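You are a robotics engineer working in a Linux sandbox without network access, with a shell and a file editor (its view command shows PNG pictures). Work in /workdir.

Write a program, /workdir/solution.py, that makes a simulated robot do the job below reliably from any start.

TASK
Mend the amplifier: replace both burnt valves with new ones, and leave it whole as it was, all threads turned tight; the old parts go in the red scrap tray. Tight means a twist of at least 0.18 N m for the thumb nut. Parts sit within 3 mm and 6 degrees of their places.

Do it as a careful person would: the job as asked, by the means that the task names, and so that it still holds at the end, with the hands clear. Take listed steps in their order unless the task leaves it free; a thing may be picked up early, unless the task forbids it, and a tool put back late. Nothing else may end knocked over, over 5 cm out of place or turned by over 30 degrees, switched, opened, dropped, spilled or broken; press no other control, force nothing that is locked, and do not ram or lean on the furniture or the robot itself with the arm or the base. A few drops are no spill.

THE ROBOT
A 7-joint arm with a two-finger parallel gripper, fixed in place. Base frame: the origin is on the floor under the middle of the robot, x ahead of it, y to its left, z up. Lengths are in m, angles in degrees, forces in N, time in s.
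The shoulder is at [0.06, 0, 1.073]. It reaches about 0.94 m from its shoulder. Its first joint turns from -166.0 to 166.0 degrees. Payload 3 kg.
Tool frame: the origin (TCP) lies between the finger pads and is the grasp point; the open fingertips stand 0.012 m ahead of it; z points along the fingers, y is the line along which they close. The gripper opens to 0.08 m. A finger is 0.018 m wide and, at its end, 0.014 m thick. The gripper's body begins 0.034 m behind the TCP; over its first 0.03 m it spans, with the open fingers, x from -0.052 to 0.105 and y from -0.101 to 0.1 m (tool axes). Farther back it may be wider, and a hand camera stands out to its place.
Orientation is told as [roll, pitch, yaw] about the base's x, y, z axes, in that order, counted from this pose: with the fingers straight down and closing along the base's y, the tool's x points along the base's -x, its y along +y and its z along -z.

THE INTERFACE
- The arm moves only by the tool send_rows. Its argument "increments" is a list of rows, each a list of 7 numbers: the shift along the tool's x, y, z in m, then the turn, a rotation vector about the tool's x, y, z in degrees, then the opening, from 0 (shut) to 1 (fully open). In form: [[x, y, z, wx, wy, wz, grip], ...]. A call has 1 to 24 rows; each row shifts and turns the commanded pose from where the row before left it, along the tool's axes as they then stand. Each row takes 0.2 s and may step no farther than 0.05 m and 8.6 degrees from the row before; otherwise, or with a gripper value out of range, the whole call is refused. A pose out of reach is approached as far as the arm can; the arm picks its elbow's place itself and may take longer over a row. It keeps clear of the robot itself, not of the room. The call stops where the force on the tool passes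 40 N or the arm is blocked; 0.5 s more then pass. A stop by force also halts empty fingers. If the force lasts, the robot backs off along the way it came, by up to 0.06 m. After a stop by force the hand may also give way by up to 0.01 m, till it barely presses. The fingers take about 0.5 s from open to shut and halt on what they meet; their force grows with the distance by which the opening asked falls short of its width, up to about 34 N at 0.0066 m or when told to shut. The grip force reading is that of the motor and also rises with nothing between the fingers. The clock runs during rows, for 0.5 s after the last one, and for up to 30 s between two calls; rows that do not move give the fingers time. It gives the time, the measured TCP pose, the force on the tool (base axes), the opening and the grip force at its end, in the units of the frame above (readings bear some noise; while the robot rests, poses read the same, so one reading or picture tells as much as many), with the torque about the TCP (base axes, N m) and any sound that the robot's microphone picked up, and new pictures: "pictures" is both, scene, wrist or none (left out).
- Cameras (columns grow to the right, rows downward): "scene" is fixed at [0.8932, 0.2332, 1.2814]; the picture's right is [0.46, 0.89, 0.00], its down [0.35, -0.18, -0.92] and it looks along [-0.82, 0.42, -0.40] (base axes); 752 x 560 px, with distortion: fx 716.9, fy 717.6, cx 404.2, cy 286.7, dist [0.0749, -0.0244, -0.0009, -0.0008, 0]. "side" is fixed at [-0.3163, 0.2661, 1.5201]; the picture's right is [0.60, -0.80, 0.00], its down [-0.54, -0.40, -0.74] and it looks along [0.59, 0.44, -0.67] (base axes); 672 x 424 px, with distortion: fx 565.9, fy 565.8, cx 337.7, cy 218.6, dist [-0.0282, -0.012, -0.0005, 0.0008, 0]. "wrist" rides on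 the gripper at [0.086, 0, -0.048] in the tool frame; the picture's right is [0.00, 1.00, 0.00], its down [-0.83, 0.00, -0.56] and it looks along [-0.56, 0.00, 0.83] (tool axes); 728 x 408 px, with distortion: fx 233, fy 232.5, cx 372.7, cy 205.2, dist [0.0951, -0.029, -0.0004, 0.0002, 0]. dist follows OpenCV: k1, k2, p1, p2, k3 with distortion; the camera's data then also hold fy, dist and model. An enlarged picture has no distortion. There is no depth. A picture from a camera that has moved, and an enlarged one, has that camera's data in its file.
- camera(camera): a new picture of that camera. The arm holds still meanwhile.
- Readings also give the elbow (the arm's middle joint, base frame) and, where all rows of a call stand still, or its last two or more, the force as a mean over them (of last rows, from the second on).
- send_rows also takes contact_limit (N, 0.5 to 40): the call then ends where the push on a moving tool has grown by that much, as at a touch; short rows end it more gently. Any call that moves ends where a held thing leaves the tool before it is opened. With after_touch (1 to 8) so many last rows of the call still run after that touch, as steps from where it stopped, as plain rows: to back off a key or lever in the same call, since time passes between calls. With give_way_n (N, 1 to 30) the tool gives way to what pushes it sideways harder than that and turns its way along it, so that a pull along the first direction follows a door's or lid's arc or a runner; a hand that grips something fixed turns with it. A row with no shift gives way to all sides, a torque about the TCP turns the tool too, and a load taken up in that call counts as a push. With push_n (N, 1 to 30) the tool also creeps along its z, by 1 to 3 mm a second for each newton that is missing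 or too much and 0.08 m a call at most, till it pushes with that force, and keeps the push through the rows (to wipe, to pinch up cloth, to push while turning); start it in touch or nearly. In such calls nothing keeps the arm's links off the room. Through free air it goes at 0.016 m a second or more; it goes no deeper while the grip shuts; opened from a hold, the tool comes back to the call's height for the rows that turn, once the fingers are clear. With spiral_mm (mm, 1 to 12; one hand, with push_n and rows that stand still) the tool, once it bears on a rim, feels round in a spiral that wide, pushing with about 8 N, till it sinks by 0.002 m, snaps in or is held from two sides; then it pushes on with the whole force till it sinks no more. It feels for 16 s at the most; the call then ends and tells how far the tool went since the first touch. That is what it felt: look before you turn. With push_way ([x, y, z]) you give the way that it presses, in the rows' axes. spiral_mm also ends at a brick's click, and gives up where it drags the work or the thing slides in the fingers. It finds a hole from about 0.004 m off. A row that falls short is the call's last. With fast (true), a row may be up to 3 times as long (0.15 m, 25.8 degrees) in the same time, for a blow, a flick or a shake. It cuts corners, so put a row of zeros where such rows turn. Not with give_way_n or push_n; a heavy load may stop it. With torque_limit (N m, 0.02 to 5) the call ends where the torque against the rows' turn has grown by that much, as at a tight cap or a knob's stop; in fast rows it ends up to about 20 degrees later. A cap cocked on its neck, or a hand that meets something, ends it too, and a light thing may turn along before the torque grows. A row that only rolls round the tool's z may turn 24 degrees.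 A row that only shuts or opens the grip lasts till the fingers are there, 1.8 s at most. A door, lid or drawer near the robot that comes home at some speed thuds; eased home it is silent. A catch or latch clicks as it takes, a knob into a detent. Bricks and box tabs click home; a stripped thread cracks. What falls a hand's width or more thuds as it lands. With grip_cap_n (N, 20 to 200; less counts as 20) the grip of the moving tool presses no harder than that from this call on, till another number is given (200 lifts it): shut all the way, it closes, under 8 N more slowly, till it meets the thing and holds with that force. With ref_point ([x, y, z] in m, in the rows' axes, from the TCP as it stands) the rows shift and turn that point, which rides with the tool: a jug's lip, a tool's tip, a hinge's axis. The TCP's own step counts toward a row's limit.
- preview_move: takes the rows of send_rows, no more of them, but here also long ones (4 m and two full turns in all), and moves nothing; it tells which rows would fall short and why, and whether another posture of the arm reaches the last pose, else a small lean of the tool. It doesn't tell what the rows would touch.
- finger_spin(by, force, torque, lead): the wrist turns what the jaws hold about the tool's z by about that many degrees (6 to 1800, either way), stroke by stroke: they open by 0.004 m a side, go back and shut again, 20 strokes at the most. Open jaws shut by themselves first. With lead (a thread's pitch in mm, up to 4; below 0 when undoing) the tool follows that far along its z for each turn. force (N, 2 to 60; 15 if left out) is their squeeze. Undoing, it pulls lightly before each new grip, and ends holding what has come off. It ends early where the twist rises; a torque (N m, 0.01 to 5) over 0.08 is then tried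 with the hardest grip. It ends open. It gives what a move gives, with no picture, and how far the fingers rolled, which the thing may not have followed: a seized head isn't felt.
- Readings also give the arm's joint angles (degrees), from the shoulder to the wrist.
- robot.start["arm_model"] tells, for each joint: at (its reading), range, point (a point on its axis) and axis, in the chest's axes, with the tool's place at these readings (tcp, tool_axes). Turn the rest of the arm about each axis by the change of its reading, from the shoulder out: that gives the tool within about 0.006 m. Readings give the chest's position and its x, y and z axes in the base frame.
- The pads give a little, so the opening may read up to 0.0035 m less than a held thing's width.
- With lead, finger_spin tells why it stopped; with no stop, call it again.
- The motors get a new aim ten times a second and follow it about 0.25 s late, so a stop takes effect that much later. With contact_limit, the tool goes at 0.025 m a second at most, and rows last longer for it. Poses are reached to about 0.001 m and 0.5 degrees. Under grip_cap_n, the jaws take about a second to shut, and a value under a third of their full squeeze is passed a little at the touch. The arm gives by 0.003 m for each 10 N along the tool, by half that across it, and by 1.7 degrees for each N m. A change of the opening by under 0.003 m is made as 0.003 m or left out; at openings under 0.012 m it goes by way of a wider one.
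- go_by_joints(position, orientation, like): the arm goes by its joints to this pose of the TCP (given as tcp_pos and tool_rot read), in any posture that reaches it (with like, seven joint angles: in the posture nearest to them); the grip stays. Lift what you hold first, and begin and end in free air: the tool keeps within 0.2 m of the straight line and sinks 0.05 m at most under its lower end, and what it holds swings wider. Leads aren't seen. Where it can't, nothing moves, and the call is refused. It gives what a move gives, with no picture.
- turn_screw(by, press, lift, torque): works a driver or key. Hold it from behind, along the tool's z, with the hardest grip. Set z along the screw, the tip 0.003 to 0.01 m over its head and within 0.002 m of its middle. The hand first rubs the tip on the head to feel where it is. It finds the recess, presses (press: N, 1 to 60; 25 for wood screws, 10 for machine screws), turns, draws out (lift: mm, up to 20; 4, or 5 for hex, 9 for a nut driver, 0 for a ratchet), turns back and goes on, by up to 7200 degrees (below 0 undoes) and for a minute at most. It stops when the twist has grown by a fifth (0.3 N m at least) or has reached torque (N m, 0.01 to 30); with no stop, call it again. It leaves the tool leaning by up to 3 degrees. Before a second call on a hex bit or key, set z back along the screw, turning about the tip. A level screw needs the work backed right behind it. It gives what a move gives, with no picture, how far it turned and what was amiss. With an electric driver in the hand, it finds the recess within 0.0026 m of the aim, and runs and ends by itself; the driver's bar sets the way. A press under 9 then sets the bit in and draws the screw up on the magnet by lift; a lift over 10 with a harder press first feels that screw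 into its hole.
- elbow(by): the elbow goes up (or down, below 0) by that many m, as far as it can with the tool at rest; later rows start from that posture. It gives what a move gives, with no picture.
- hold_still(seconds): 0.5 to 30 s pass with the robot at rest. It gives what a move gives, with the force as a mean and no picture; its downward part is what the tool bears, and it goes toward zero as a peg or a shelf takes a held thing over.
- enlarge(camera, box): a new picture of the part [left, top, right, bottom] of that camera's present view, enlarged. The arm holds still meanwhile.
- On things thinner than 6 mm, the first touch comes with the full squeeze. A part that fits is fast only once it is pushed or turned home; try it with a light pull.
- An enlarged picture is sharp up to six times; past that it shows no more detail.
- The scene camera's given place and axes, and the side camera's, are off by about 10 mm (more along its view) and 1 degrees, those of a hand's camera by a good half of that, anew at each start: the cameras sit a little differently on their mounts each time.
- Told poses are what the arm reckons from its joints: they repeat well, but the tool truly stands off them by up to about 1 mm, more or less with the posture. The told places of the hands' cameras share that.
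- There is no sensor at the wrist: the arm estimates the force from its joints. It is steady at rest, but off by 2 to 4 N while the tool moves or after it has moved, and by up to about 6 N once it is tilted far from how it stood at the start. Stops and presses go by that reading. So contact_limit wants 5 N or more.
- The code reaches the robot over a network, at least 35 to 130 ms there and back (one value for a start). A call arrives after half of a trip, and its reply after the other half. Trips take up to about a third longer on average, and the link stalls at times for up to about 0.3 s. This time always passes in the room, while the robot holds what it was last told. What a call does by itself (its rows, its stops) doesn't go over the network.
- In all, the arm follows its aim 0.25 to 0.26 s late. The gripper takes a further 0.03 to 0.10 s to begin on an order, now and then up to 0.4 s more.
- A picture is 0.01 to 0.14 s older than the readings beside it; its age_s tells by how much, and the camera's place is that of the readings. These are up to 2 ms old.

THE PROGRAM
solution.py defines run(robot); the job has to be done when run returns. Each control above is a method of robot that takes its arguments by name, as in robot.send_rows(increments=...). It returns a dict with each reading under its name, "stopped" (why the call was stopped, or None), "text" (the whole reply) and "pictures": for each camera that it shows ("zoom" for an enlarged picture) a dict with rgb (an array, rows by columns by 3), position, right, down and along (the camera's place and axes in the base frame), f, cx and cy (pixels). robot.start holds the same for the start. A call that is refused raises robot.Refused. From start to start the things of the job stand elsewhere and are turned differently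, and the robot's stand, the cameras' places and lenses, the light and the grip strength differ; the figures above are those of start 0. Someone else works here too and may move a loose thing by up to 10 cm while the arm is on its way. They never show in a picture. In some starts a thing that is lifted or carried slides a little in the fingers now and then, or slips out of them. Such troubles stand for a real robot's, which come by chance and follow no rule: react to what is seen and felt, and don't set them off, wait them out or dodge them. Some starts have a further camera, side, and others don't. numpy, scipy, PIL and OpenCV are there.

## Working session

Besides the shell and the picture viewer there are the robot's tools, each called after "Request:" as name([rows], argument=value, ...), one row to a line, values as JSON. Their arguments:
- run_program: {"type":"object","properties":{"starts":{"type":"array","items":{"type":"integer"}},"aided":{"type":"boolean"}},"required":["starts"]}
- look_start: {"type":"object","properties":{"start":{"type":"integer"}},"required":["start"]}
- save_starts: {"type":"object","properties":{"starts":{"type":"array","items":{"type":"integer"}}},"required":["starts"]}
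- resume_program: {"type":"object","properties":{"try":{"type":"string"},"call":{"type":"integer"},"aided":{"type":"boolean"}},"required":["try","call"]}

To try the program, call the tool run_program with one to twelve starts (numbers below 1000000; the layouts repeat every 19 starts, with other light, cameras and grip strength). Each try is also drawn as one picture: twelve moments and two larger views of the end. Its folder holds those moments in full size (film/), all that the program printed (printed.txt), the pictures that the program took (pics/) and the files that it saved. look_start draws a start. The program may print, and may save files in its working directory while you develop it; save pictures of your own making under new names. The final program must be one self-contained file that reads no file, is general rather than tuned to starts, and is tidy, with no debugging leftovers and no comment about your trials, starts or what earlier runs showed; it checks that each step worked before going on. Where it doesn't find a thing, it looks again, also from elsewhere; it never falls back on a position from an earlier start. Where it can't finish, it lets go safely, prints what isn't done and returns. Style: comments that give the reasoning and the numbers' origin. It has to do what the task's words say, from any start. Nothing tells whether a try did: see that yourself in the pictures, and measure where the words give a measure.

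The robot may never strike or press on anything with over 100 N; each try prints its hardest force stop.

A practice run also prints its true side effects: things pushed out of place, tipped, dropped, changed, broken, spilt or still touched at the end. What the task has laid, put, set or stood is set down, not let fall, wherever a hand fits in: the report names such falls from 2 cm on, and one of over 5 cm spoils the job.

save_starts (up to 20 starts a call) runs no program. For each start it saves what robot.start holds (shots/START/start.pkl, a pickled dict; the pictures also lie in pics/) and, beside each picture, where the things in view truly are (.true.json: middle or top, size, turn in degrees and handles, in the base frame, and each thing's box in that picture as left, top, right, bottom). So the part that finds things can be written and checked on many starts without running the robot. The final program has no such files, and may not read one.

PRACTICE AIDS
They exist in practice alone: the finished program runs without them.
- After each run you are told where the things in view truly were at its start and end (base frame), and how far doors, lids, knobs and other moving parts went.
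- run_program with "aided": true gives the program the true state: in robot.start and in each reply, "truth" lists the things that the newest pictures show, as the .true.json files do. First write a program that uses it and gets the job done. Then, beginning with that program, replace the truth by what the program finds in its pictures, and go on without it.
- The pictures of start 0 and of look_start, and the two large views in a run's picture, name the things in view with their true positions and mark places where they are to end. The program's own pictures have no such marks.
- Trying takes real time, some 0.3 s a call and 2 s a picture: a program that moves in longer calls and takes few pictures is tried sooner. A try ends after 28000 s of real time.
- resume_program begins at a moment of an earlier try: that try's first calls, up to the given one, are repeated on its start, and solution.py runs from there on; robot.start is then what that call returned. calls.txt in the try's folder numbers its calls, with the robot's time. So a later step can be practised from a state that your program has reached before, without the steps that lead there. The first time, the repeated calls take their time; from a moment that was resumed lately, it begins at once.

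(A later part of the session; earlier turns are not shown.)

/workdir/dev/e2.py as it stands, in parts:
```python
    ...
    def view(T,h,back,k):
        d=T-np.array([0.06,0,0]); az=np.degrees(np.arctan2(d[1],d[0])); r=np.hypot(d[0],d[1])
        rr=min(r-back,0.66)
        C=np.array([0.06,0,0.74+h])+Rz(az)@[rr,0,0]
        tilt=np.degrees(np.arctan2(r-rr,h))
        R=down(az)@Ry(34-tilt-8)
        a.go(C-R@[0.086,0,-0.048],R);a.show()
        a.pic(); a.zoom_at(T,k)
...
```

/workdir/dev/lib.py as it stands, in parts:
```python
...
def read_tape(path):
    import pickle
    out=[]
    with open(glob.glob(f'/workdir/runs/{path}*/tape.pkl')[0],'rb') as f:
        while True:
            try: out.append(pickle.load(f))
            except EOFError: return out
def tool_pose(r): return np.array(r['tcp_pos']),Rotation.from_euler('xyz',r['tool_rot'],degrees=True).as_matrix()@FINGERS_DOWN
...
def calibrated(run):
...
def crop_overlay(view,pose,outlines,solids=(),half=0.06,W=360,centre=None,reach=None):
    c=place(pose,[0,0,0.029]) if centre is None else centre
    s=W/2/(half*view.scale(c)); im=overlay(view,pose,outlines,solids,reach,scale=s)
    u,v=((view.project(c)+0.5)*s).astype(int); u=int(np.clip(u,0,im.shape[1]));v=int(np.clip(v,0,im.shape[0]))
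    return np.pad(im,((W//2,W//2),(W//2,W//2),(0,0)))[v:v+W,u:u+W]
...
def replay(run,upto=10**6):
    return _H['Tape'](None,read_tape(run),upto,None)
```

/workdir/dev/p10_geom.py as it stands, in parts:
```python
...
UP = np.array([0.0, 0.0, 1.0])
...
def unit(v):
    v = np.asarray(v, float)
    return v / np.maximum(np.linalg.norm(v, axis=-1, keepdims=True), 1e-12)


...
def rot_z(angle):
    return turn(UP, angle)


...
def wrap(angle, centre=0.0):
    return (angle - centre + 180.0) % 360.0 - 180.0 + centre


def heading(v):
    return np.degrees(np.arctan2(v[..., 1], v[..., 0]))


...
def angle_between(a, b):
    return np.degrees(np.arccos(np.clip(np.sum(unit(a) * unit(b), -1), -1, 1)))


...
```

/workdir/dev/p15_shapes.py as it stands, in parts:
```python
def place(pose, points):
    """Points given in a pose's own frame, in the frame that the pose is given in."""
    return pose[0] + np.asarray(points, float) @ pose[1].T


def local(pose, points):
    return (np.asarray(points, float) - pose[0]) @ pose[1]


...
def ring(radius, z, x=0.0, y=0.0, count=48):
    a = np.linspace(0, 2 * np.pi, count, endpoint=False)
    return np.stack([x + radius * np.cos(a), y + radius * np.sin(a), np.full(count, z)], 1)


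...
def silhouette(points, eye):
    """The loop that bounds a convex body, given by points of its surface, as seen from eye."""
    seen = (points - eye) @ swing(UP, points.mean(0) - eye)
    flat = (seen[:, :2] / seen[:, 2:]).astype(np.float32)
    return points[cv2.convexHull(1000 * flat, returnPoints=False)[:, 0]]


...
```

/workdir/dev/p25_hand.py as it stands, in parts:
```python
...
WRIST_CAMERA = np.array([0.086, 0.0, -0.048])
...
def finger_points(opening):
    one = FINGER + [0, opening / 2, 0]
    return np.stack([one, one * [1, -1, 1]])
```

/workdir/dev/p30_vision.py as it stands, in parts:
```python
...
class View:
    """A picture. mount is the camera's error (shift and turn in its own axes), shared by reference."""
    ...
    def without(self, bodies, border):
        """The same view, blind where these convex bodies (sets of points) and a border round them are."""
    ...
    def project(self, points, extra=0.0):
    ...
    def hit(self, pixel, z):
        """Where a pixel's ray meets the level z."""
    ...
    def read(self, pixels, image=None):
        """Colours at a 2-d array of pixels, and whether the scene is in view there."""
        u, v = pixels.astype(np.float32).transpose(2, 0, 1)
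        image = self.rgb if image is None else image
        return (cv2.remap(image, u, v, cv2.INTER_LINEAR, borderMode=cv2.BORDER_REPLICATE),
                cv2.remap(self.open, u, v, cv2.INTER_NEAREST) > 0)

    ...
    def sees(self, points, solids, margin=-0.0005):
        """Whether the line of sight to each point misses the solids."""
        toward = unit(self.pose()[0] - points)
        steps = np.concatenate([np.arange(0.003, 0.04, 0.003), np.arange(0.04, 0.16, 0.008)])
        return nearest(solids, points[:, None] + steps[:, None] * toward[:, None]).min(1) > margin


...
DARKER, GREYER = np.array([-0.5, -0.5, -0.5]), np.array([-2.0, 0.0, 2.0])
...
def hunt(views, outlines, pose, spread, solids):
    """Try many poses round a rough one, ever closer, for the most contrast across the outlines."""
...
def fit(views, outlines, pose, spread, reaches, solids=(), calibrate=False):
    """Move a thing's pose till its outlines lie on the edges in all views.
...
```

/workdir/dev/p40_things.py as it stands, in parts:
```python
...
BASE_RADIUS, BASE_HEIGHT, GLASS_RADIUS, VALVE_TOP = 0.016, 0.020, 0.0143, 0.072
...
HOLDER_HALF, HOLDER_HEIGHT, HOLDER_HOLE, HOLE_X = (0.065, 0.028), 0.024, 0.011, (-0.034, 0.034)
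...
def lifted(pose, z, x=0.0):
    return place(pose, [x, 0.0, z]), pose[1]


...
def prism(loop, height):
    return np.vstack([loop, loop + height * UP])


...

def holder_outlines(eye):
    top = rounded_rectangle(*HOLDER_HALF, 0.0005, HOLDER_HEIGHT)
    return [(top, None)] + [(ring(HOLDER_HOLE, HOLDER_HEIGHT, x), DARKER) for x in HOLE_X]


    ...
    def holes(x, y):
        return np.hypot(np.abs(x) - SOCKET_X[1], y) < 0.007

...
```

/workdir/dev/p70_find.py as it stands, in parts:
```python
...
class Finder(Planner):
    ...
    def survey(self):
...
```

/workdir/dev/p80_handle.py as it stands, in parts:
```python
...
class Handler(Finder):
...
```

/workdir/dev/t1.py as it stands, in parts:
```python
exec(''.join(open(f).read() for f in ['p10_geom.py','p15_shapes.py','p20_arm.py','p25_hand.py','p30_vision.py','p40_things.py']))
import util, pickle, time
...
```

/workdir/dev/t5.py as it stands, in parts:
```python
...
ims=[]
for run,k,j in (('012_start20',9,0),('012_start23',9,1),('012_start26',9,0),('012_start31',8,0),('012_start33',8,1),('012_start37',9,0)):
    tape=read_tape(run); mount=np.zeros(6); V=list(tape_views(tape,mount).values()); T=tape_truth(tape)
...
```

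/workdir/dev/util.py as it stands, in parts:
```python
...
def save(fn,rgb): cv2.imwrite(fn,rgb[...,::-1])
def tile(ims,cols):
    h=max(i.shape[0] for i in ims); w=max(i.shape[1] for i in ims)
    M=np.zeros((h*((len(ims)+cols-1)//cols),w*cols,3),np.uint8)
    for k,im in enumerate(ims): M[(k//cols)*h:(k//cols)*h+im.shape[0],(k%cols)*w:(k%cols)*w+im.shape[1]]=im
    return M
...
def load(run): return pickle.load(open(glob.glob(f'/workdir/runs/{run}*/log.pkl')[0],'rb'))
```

Request:
run_program(starts=[6,16], aided=true)

```text
start 6: the program ran to its end; ended at 191 s after 102 calls; force stops 0; side effects: none; picture: runs/015_start6/film.png
truly, at the start (base frame, m): retainer bar middle [0.244, 0.583, 0.874], turned -45.0 degrees; power valve middle [0.444, 0.376, 0.755], turned -141.0 degrees; power valve middle [0.6, 0.408, 0.755], turned 115.0 degrees; thumb nut middle [0.244, 0.583, 0.885], turned -45.0 degrees; burnt valve middle [0.217, 0.61, 0.829], turned -45.0 degrees; burnt valve middle [0.271, 0.556, 0.829], turned -45.0 degrees; red scrap tray top [0.372, 0.292, 0.744], turned 137.0 degrees
truly, at the end (base frame, m): retainer bar middle [0.244, 0.583, 0.874], turned -45.0 degrees; power valve middle [0.179, 0.45, 0.755], turned 10.0 degrees; power valve middle [0.499, 0.4, 0.793], turned -102.0 degrees; thumb nut middle [0.244, 0.583, 0.885], turned -45.0 degrees; burnt valve middle [0.217, 0.61, 0.829], turned -45.0 degrees; burnt valve middle [0.271, 0.556, 0.829], turned -45.0 degrees; red scrap tray top [0.372, 0.292, 0.744], turned 137.0 degrees; amplifier chassis middle [0.269, 0.608, 0.815], turned -45.0 degrees; scrap tray middle [0.372, 0.292, 0.756], turned -43.0 degrees; valve holder middle [0.475, 0.426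, 0.752], turned -45.0 degrees; switch washer middle [0.453, 0.164, 0.756], turned -45.0 degrees
Traceback (most recent call last):
  File "solution.py", line 1452, in run
    try: _run(TAPE)
         ~~~~^^^^^^
  File "solution.py", line 1401, in run
    m.take(pl); m.put(pl)
    ~~~~~~^^^^
  File "solution.py", line 1357, in take
    self.travel(p + HOVER * UP, R)
    ~~~~~~~~~~~^^^^^^^^^^^^^^^^^^^
  File "solution.py", line 987, in travel
    raise GiveUp("there is no free way for the arm")
<run_path>.GiveUp: there is no free way for the arm

start 16: the program ran to its end; ended at 223 s after 123 calls; force stops 0; side effects: none; picture: runs/015_start16/film.png
truly, at the start (base frame, m): retainer bar middle [0.456, 0.513, 0.874], turned -45.0 degrees; power valve middle [0.676, 0.294, 0.755], turned -146.0 degrees; power valve middle [0.757, 0.295, 0.755], turned -4.0 degrees; thumb nut middle [0.456, 0.513, 0.885], turned -45.0 degrees; burnt valve middle [0.429, 0.54, 0.829], turned -45.0 degrees; burnt valve middle [0.483, 0.486, 0.829], turned -45.0 degrees; red scrap tray top [0.573, 0.239, 0.744], turned 126.0 degrees; scrap tray middle [0.573, 0.239, 0.756], turned -54.0 degrees; amplifier chassis middle [0.481, 0.537, 0.815], turned -45.0 degrees
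truly, at the end (base frame, m): retainer bar middle [0.456, 0.513, 0.874], turned -45.0 degrees; power valve middle [0.706, 0.35, 0.793], turned -118.0 degrees; power valve middle [0.659, 0.399, 0.793], turned -105.0 degrees; thumb nut middle [0.456, 0.513, 0.885], turned -45.0 degrees; burnt valve middle [0.429, 0.54, 0.829], turned -45.0 degrees; burnt valve middle [0.483, 0.486, 0.829], turned -45.0 degrees; red scrap tray top [0.573, 0.239, 0.744], turned 126.0 degrees; valve holder middle [0.683, 0.373, 0.752], turned -46.0 degrees; scrap tray middle [0.573, 0.239, 0.756], turned -54.0 degrees; amplifier chassis middle [0.481, 0.537, 0.815], turned -45.0 degrees; leaflet middle [0.71, 0.582, 0.882], turned -45.0 degrees; switch washer middle [0.655, 0.112, 0.756], turned -46.0 degrees; large pickup ring middle [0.772, 0.161, 0.757], turned 44.0 degrees; parts board middle [0.781, 0.17, 0.749], turned -46.0 degrees; bridge pickup middle [0.823, 0.21, 0.761], turned 44.0 degrees; small pickup ring middle [0.723, 0.114, 0.757], turned 44.0 degrees
```

```bash
cd /workdir/dev; ./lg 015_start6 37; ./lg 015_start16 37
```

```text
@38 hover 0.6459 [0.5113,-0.5949,0.2171]
@40 left -0.001 [-0.356,0.1451,1.0425]
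#48 send_r 7r contact=6.0 t91 [0.197,0.473,0.7601] [0,-2,45] F [0,-1,2] o 0.0308 20 q [82,28,-6,137,8,13,23] stopped in row 7: the force on the tool changed by as much as was asked; the commanded pose now lies on the row's line,as
@48 left -0.0 [-0.6187,-0.0471,0.042]
@56 relook 0.7178 [0.1843,0.4609,0.7542]
@56 PLAN new 0 2.132 [-0.0047,0.0,0.0507] [0.9397,0.0,-0.342] 0.0286 goal [0.4988,0.402,0.7922]
@59 hover 0.5192 [-0.6069,0.2958,0.3594]
@61 left -0.0006 [0.0387,-1.1553,0.5975]
#68 send_r 7r contact=6.0 t132 [0.4988,0.3972,0.8143] [0,70,-90] F [0,-1,1] o 0.0277 21 q [-41,89,64,131,-17,-2,90] stopped in row 7: the force on the tool changed by as much as was asked; the commanded pose now lies on the row's 
@68 left 0.0004 [0.338,-0.0183,-0.2306]
#71 elbow by=0.241 t137 [0.4987,0.3975,0.8592] [0,70,-90] F [0,-1,-1] o 0.0388 0 q [-13,38,46,125,97,37,21]  out of reach,approached as far as the arm can: row 1
@81 PLAN new 1 6.4716 [-0.003,0.0089,0.0367] [1.0,-0.0,0.0] 0.0741 goal [0.1738,0.4489,0.7545]
@85 hover 0.8809 [-1.8163,-0.326,0.3076]
@87 left -0.0002 [-0.0918,-0.6793,0.2411]
#94 send_r 7r contact=6.0 t182 [0.1849,0.4443,0.7572] [-2,-1,177] F [1,-2,2] o 0.0733 18 q [69,26,4,143,-4,10,-101] stopped in row 7: the force on the tool changed by as much as was asked; the commanded pose now lies on the row's 
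@94 left 0.0 [0.4081,-0.614,0.0071]
@102 relook 0.7154 [0.1784,0.45,0.7542]
@102 PLAN new 1 1.0805 [-0.0047,0.0,0.0417] [0.9397,0.0,-0.342] 0.0286 goal [0.1832,0.4593,0.7545]
@102 Traceback (most recent call last):
@102   File "solution.py",line 1452,in run
@102     try: _run(TAPE)
@102          ~~~~^^^^^^
@102   File "solution.py",line 1401,in run
@102     m.take(pl); m.put(pl)
@102     ~~~~~~^^^^
@102   File "solution.py",line 1357,in take
@102     self.travel(p + HOVER * UP,R)
@102     ~~~~~~~~~~~^^^^^^^^^^^^^^^^^^^
@102   File "solution.py",line 987,in travel
@102     raise GiveUp("there is no free way for the arm")
@102 <run_path>.GiveUp: there is no free way for the arm
@102 
@38 hover 0.497 [0.7207,0.0098,0.1543]
@40 left 0.0004 [0.1498,0.1383,-0.3698]
#46 send_r 7r contact=6.0 t86 [0.3929,0.3864,0.7604] [0,8,45] F [0,-1,-1] o 0.0277 17 q [61,31,-10,127,12,30,-4] stopped in row 7: the force on the tool changed by as much as was asked; the commanded pose now lies on the row's lin
@46 left -0.0001 [0.7493,-0.2093,0.1972]
@54 relook 0.6226 [0.3949,0.3888,0.7554]
@54 PLAN new 0 2.2276 [-0.0047,0.0,0.0507] [0.9397,0.0,-0.342] 0.0286 goal [0.6593,0.3983,0.7933]
@57 hover 0.4267 [-0.3188,0.3093,0.2153]
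@59 left -0.0001 [0.1583,-0.0362,0.0521]
#66 send_r 7r contact=6.0 t122 [0.6588,0.3942,0.8147] [0,70,-91] F [2,1,0] o 0.0277 17 q [-18,67,52,97,55,28,46] stopped in row 7: the force on the tool changed by as much as was asked; the commanded pose now lies on the row's lin
@66 left -0.0003 [-0.0721,-0.3783,0.622]
@79 PLAN new 1 4.5896 [-0.003,-0.0053,0.0355] [1.0,-0.0,-0.0] 0.0734 goal [0.3944,0.3889,0.7556]
@82 hover 0.5469 [0.8462,0.2248,0.0112]
@84 left -0.0009 [-0.7667,1.0055,0.8189]
#90 send_r 6r contact=6.0 t168 [0.3877,0.3839,0.7574] [-1,1,-170] F [2,-2,0] o 0.0733 17 q [40,30,8,135,-13,15,-132] stopped in row 6: the force on the tool changed by as much as was asked; the commanded pose now lies on the row's
@90 left -0.001 [0.0826,0.1146,1.0145]
@98 relook 0.6865 [0.3946,0.3892,0.7552]
@98 PLAN new 1 2.114 [-0.0047,0.0,0.0507] [0.9397,0.0,-0.342] 0.0286 goal [0.7062,0.3491,0.7933]
@101 hover 0.5095 [-0.3121,-0.3495,0.2419]
@103 left 0.0004 [-0.5165,1.0073,-0.2415]
#110 send_r 7r contact=6.0 t202 [0.7049,0.3456,0.8145] [0,70,-106] F [1,-1,0] o 0.0277 16 q [-12,59,40,95,86,31,33] stopped in row 7: the force on the tool changed by as much as was asked; the commanded pose now lies on the row's 
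@110 left -0.0005 [-0.1189,-0.241,1.0976]
```

```bash
cd /workdir/dev; ls ../runs | tail -4; ALL=1 W=170 ./lg 015_start6 62 72; ALL=1 W=170 ./lg 015_start6 94 102; cat > t19.py <<'E'
from lib import *
ims=[]
for run,a,b in(('015_start6',64,81),('015_start16',106,123)):
    T=read_tape(run)
    for n,(name,k,r) in enumerate(T):
        if name=='enlarge' and a<=n<=b: ims.append(cv2.resize(r['pictures']['zoom']['rgb'],(480,270),interpolation=cv2.INTER_AREA))
util.save('/workdir/pics/a.png',util.tile(ims,3))
E
python3 t19.py
```

```text
014_start16
014_start6
015_start16
015_start6
#62 send_r 1r grip_ca=20 t117 [0.17,0.4455,0.7576] [0,-22,45] F [1,0,1] o 0.0277 21 q [108,33,-23,150,12,-17,34] 
#63 send_r 5r t119 [0.1688,0.4464,0.8034] [0,-22,45] F [1,0,-1] o 0.0277 21 q [118,24,-32,153,15,-10,30] 
#64 send_r 24r t126 [0.4095,0.4111,0.9186] [44,38,-37] F [-1,-2,-1] o 0.0277 20 q [-27,44,57,145,-50,-21,118] 
#65 send_r 10r t129 [0.4984,0.3979,0.8587] [0,70,-90] F [-2,-2,-1] o 0.0277 21 q [-42,84,67,134,-16,-2,94] 
#66 enlarge wrist [123,118,640,408]
#67 send_r 1r t130 [0.4987,0.3979,0.8339] [0,70,-90] F [-2,-2,0] o 0.0277 21 q [-42,87,65,132,-16,-2,92] 
#68 send_r 7r contact=6.0 t132 [0.4988,0.3972,0.8143] [0,70,-90] F [0,-1,1] o 0.0277 21 q [-41,89,64,131,-17,-2,90] stopped in row 7: the force on the tool changed by as 
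@68 left 0.0004 [0.338,-0.0183,-0.2306]
#69 send_r 1r t133 [0.4988,0.3971,0.8143] [0,70,-90] F [0,-1,0] o 0.0388 0 q [-42,90,64,130,-17,-2,90] 
#70 send_r 3r t134 [0.4982,0.3971,0.8587] [0,70,-90] F [-1,-1,-1] o 0.0388 0 q [-42,84,67,134,-14,-3,94] 
#71 elbow by=0.241 t137 [0.4987,0.3975,0.8592] [0,70,-90] F [0,-1,-1] o 0.0388 0 q [-13,38,46,125,97,37,21]  out of reach,approached as far as the arm can: row 1
#72 send_r 24r t143 [0.5126,0.3296,0.8521] [0,0,0] F [0,-1,1] o 0.0388 0 q [28,22,8,125,-5,34,40] 
#94 send_r 7r contact=6.0 t182 [0.1849,0.4443,0.7572] [-2,-1,177] F [1,-2,2] o 0.0733 18 q [69,26,4,143,-4,10,-101] stopped in row 7: the force on the tool changed by as 
@94 left 0.0 [0.4081,-0.614,0.0071]
#95 send_r 1r t183 [0.1848,0.4443,0.7572] [-2,-1,177] F [1,-1,1] o 0.0802 0 q [69,26,4,143,-4,10,-101] 
#96 send_r 3r t184 [0.184,0.4428,0.8013] [-2,-1,177] F [0,0,1] o 0.0802 0 q [67,18,7,145,-3,16,-101] 
#97 send_r 3r t186 [0.1232,0.4428,0.8818] [0,0,165] F [1,0,0] o 0.0802 0 q [73,3,9,148,-2,29,-81] 
#98 enlarge wrist [196,23,508,197]
#99 send_r 9r t188 [0.1649,0.4617,0.862] [0,0,-135] F [1,0,1] o 0.0802 0 q [64,10,13,143,-5,27,-144] 
#100 enlarge wrist [258,109,540,267]
#101 send_r 7r t191 [0.0925,0.4009,0.8626] [0,0,-90] F [0,-1,1] o 0.0802 0 q [63,0,22,156,0,24,-185] 
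#102 enlarge wrist [339,18,690,214]
@102 relook 0.7154 [0.1784,0.45,0.7542]
@102 PLAN new 1 1.0805 [-0.0047,0.0,0.0417] [0.9397,0.0,-0.342] 0.0286 goal [0.1832,0.4593,0.7545]
@102 Traceback (most recent call last):
@102   File "solution.py",line 1452,in run
@102     try: _run(TAPE)
@102          ~~~~^^^^^^
@102   File "solution.py",line 1401,in run
@102     m.take(pl); m.put(pl)
@102     ~~~~~~^^^^
@102   File "solution.py",line 1357,in take
@102     self.travel(p + HOVER * UP,R)
@102     ~~~~~~~~~~~^^^^^^^^^^^^^^^^^^^
@102   File "solution.py",line 987,in travel
@102     raise GiveUp("there is no free way for the arm")
@102 <run_path>.GiveUp: there is no free way for the arm
@102 
```

View /workdir/pics/a.png

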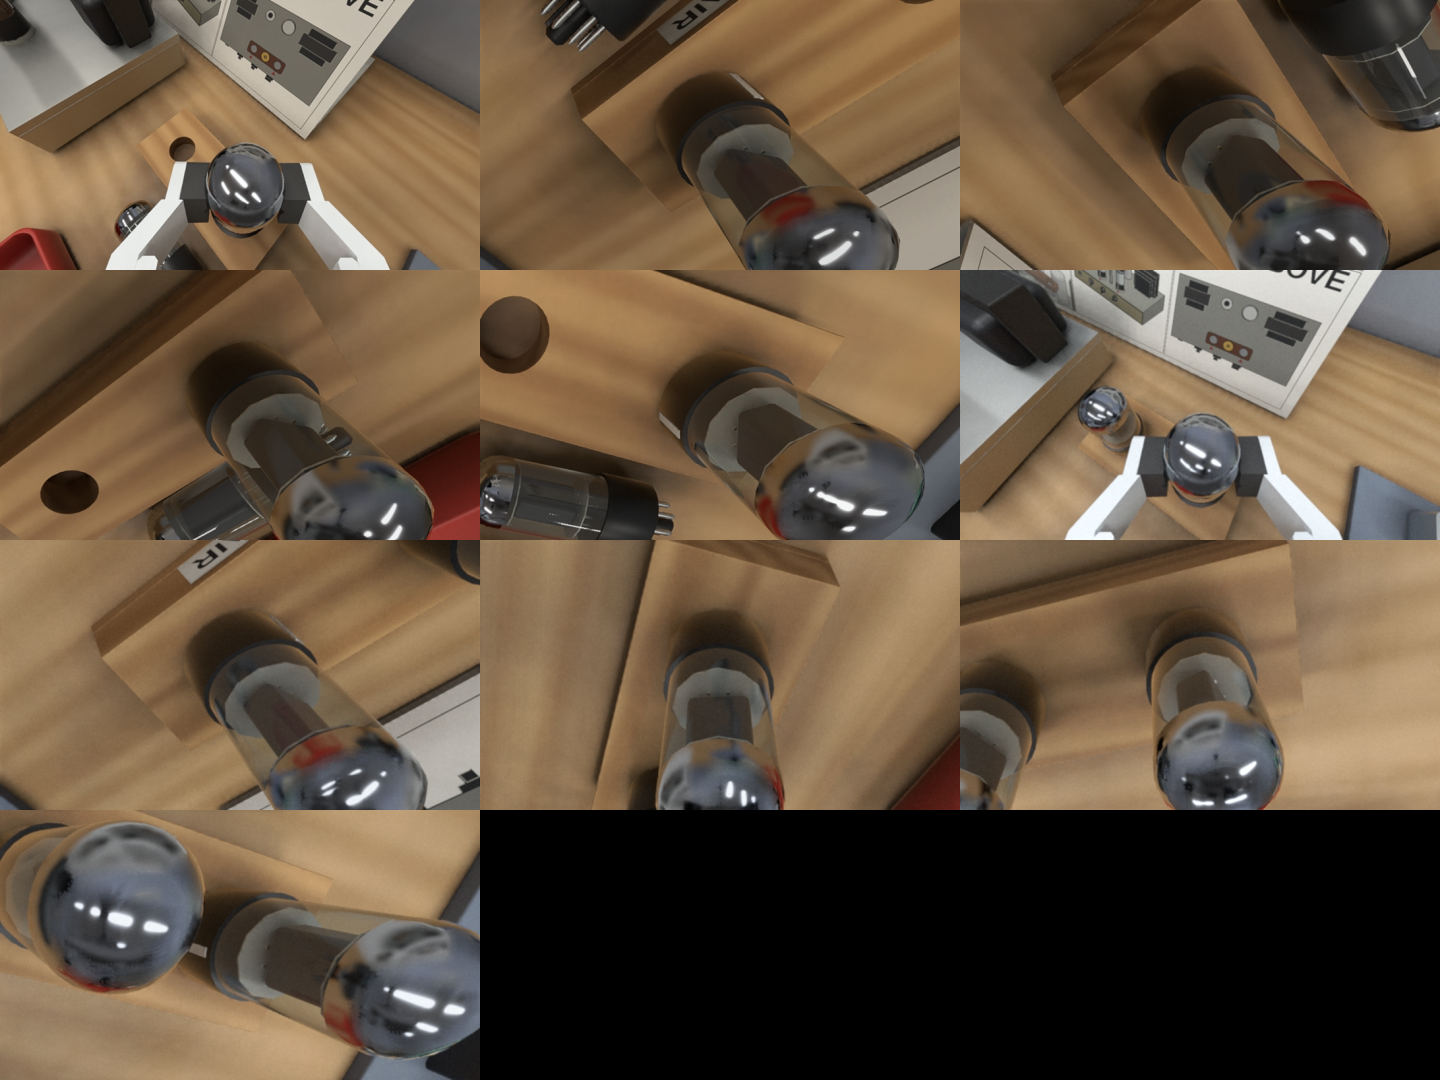

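```bash
cd /workdir/dev; cat > t20.py <<'E'
from lib import *
def grab(run,calls):
    m=Handler(replay(run)); m.survey(); T=read_tape(run); out=[]
    for n in calls:
        if T[n][0]!='enlarge': continue
        last=[t[2] for t in T[:n] if 'tcp_pos' in t[2]][-1]; tp=tool_pose(last)
        v=View(T[n][2]['pictures']['zoom'],m.mount); v.told=place(tp,WRIST_CAMERA),v.told[1]; v=v.without(place(tp,finger_points(last['opening'])),0.002)
        out.append((n,v,[t for t in T[n][2]['truth'] if t['name']=='power valve' and t['tilt']<20]))
    return m,out
import io,contextlib
data=[]
for run,calls in(('015_start6',range(72,82)),('015_start16',range(69,80)),('015_start16',range(114,124))):
    with contextlib.redirect_stdout(io.StringIO()): m,out=grab(run,calls)
    for n,v,tr in out:
        c=v.hit(np.array(v.rgb.shape[1::-1])/2,0.778); t=min(tr,key=lambda t:np.linalg.norm(t['centre']-c))
        hole=min(m.holes(),key=lambda h:np.linalg.norm(h[0]-t['centre']))
        data.append((run,n,v,t,hole))
pickle.dump(data,open('/tmp/stand.pkl','wb'))
ims=[]
for run,n,v,t,hole in data:
    pose=(np.append(t['centre'][:2],hole[0][2]),rot_z(t['yaw']-90))
    a=np.radians(np.arange(-180,180,1.0)); z=np.arange(0.024,-0.004,-0.0004)
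    pts=place(pose,np.stack(np.broadcast_arrays(0.016*np.cos(a),0.016*np.sin(a),z[:,None]),-1))
    rgb,seen=v.read(v.project(pts)); eye=local(pose,v.pose()[0])
    rgb[:,np.abs(wrap(np.degrees(a)-heading(eye)))>85]=(0,0,80)
    ims.append(cv2.resize(np.clip(rgb*1.6,0,255).astype(np.uint8),None,fx=2,fy=2)); print(run,n,round(heading(eye)),round(90-angle_between(eye,UP)),np.round(1000*(hole[0]-t['centre']),1),t['tilt'])
util.save('/workdir/pics/a.png',util.tile(ims,2))
E
python3 t20.py
```

```text
015_start6 73 58 52 [ -0.2   2.  -29.8] 0
015_start6 75 149 52 [ -0.2   2.  -29.8] 0
015_start6 78 -121 52 [ -0.2   2.  -29.8] 0
015_start6 81 -49 56 [ -0.2   2.  -29.8] 0
015_start16 71 59 52 [  0.3  -0.7 -28.7] 0
015_start16 73 166 57 [  0.3  -0.7 -28.7] 0
015_start16 76 -120 66 [  0.3  -0.7 -28.7] 0
015_start16 79 -32 52 [  0.3  -0.7 -28.7] 0
015_start16 116 73 52 [  0.2  -0.9 -28.7] 0
015_start16 118 179 57 [  0.2  -0.9 -28.7] 0
015_start16 120 -108 66 [  0.2  -0.9 -28.7] 0
015_start16 123 -18 53 [  0.2  -0.9 -28.7] 0
```

View /workdir/pics/a.png

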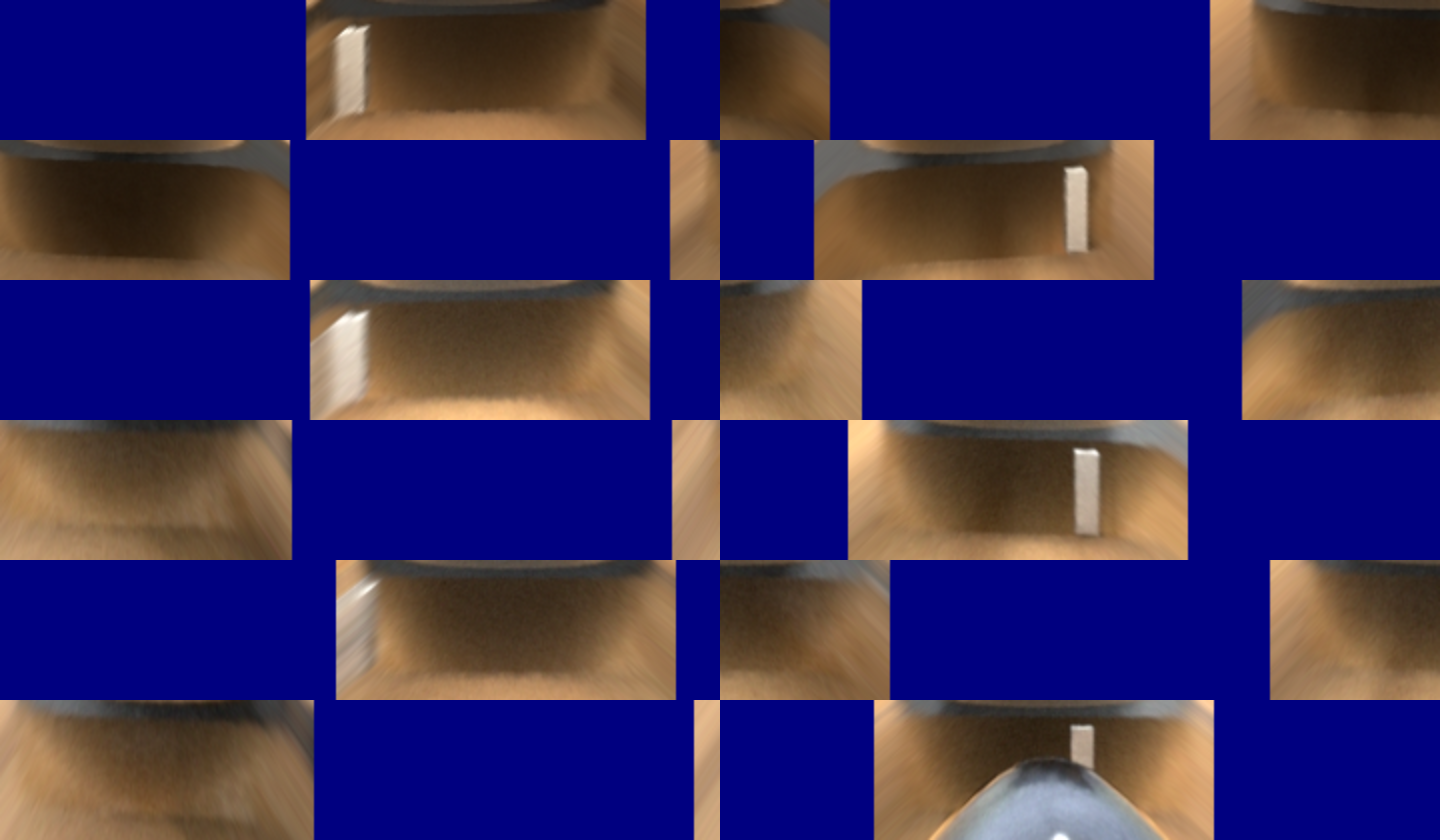

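```bash
cd /workdir/dev; python3 - <<'E'
s=open('p40_things.py').read()
s=s.replace('''def holder_outlines(eye):''','''def upright_outlines(eye):
    """A standing valve. Seen this steeply, its base mirrors the wood, but its shoulder stays grey."""
    toward = unit(eye[:2])
    base = silhouette(prism(ring(BASE_RADIUS, 0.0), BASE_HEIGHT), eye)
    return [(ring(BASE_RADIUS, BASE_HEIGHT), GREYER, lambda p: p[:, :2] @ toward > -0.006),
            (base, DARKER, lambda p: p[:, 2] < BASE_HEIGHT / 2)]


def find_mark(view, pose, solids):
    """How clearly the white mark shows at each degree round a valve's base; NaN where it can't be seen.

    The mark is 12 degrees wide. Blue sets it off best from the black base and the wood that it mirrors.
    """
    points = place(pose, np.stack([ring(BASE_RADIUS, z, count=360) for z in np.linspace(0.005, 0.015, 7)]))
    colours, seen = view.read(view.project(points))
    seen &= view.sees(points.reshape(-1, 3), solids, margin=0.001).reshape(seen.shape)
    seen &= np.abs(wrap(np.arange(360) - heading(local(pose, view.pose()[0])))) < 75
    blue = np.sum(np.log(colours[..., 2] + 20) * seen, 0) / np.where(seen.sum(0) >= 3, seen.sum(0), np.nan)

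    def mean(first, last):
        return np.mean([np.roll(blue, -k) for k in range(first, last + 1)], 0)

    return mean(-6, 6) - np.maximum(mean(-15, -9), mean(9, 15))


def holder_outlines(eye):''')
open('p40_things.py','w').write(s)
E
cat > t21.py <<'E'
from lib import *
data=pickle.load(open('/tmp/stand.pkl','rb')); ims=[]
for run,n,v,t,hole in data:
    pose=hunt([v],upright_outlines,hole,[0.003,0.003,0,0,0,0],())
    pose,share=fit([v],upright_outlines,pose,[0.002,0.002,0.0003,0.1,0.1,0.01],[0.0015,0.001],())
    r=find_mark(v,pose,[]); a=np.nanargmax(r)
    print(run,n,'err',np.round(1000*(pose[0]-t['centre'])[:2],1),'share %.2f'%share,'mark %.2f'%r[a],'err',round(wrap(a+heading(pose[1][:,0])-t['yaw']+90),1),'off view',round(wrap(a-heading(local(pose,v.pose()[0])))))
    ims.append(crop_overlay(v,pose,upright_outlines,(),half=0.03,centre=place(pose,[0,0,0.015]),reach=0.001))
util.save('/workdir/pics/a.png',util.tile(ims,4))
# empty holes and the valve that stands from the start
class H(Handler):
    def close_views(self,name,pose):
        v=super().close_views(name,pose)
        if name=='holder': self.hv=v
        return v
import io,contextlib
for run in('015_start6','015_start16'):
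    with contextlib.redirect_stdout(io.StringIO()): m=H(replay(run)); m.survey()
    for hole in m.holes():
        pose=hunt(m.hv,upright_outlines,hole,[0.003,0.003,0,0,0,0],())
        print('empty',fit(m.hv,upright_outlines,pose,[0.002,0.002,0.0003,0.1,0.1,0.01],[0.0015,0.001],())[1])
tape,V,T,amp=calibrated('012_start26'); t=T['valve holder'][0]; h=(np.array(t['centre'])-0.012*UP,rot_z(t['yaw']))
for x in HOLE_X:
    vs=V[8:10]; pose=hunt(vs,upright_outlines,lifted(h,0.024,x),[0.003,0.003,0,0,0,0],())
    pose,share=fit(vs,upright_outlines,pose,[0.002,0.002,0.0003,0.1,0.1,0.01],[0.0015,0.001],()); print(np.round(pose[0],4),share,[u['centre'] for u in T['power valve']])
E
python3 t21.py
```

```text
015_start6 73 err [0.5 1. ] share 0.81 mark 0.70 err -2.0 off view -60
015_start6 75 err [0.  0.9] share 0.87 mark -0.01 err 158.0 off view 9
015_start6 78 err [-0.5  0.4] share 0.89 mark -0.03 err -117.0 off view 4
015_start6 81 err [0.5 0.6] share 0.84 mark 0.74 err 2.0 off view 50
015_start16 71 err [-0.2  0.3] share 0.83 mark 0.46 err -0.4 off view -60
015_start16 73 err [-0.7 -0.5] share 0.71 mark -0.03 err 142.6 off view -24
015_start16 76 err [-0.6 -0.5] share 0.67 mark 0.03 err -168.4 off view -48
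015_start16 79 err [-0.1 -0.5] share 0.79 mark 0.65 err 0.6 off view 33
015_start16 116 err [0.6 0.3] share 0.77 mark -0.01 err 67.6 off view -5
015_start16 118 err [-0.4  0.6] share 0.74 mark -0.02 err 179.6 off view 1
015_start16 120 err [-0.4  0.1] share 0.70 mark -0.01 err -49.4 off view 59
015_start16 123 err [ 0.3 -0.4] share 0.66 mark 0.35 err 0.6 off view 19
empty 0.1852234918753347
empty 0.1613620842453932
empty 0.17149824362833524
empty 0.20038311302565442
[0.5378 0.4198 0.764 ] 0.2187907193743802 [[0.588, 0.299, 0.755], [0.555, 0.354, 0.793]]
[0.5556 0.3532 0.764 ] 0.7216426171940681 [[0.588, 0.299, 0.755], [0.555, 0.354, 0.793]]
```

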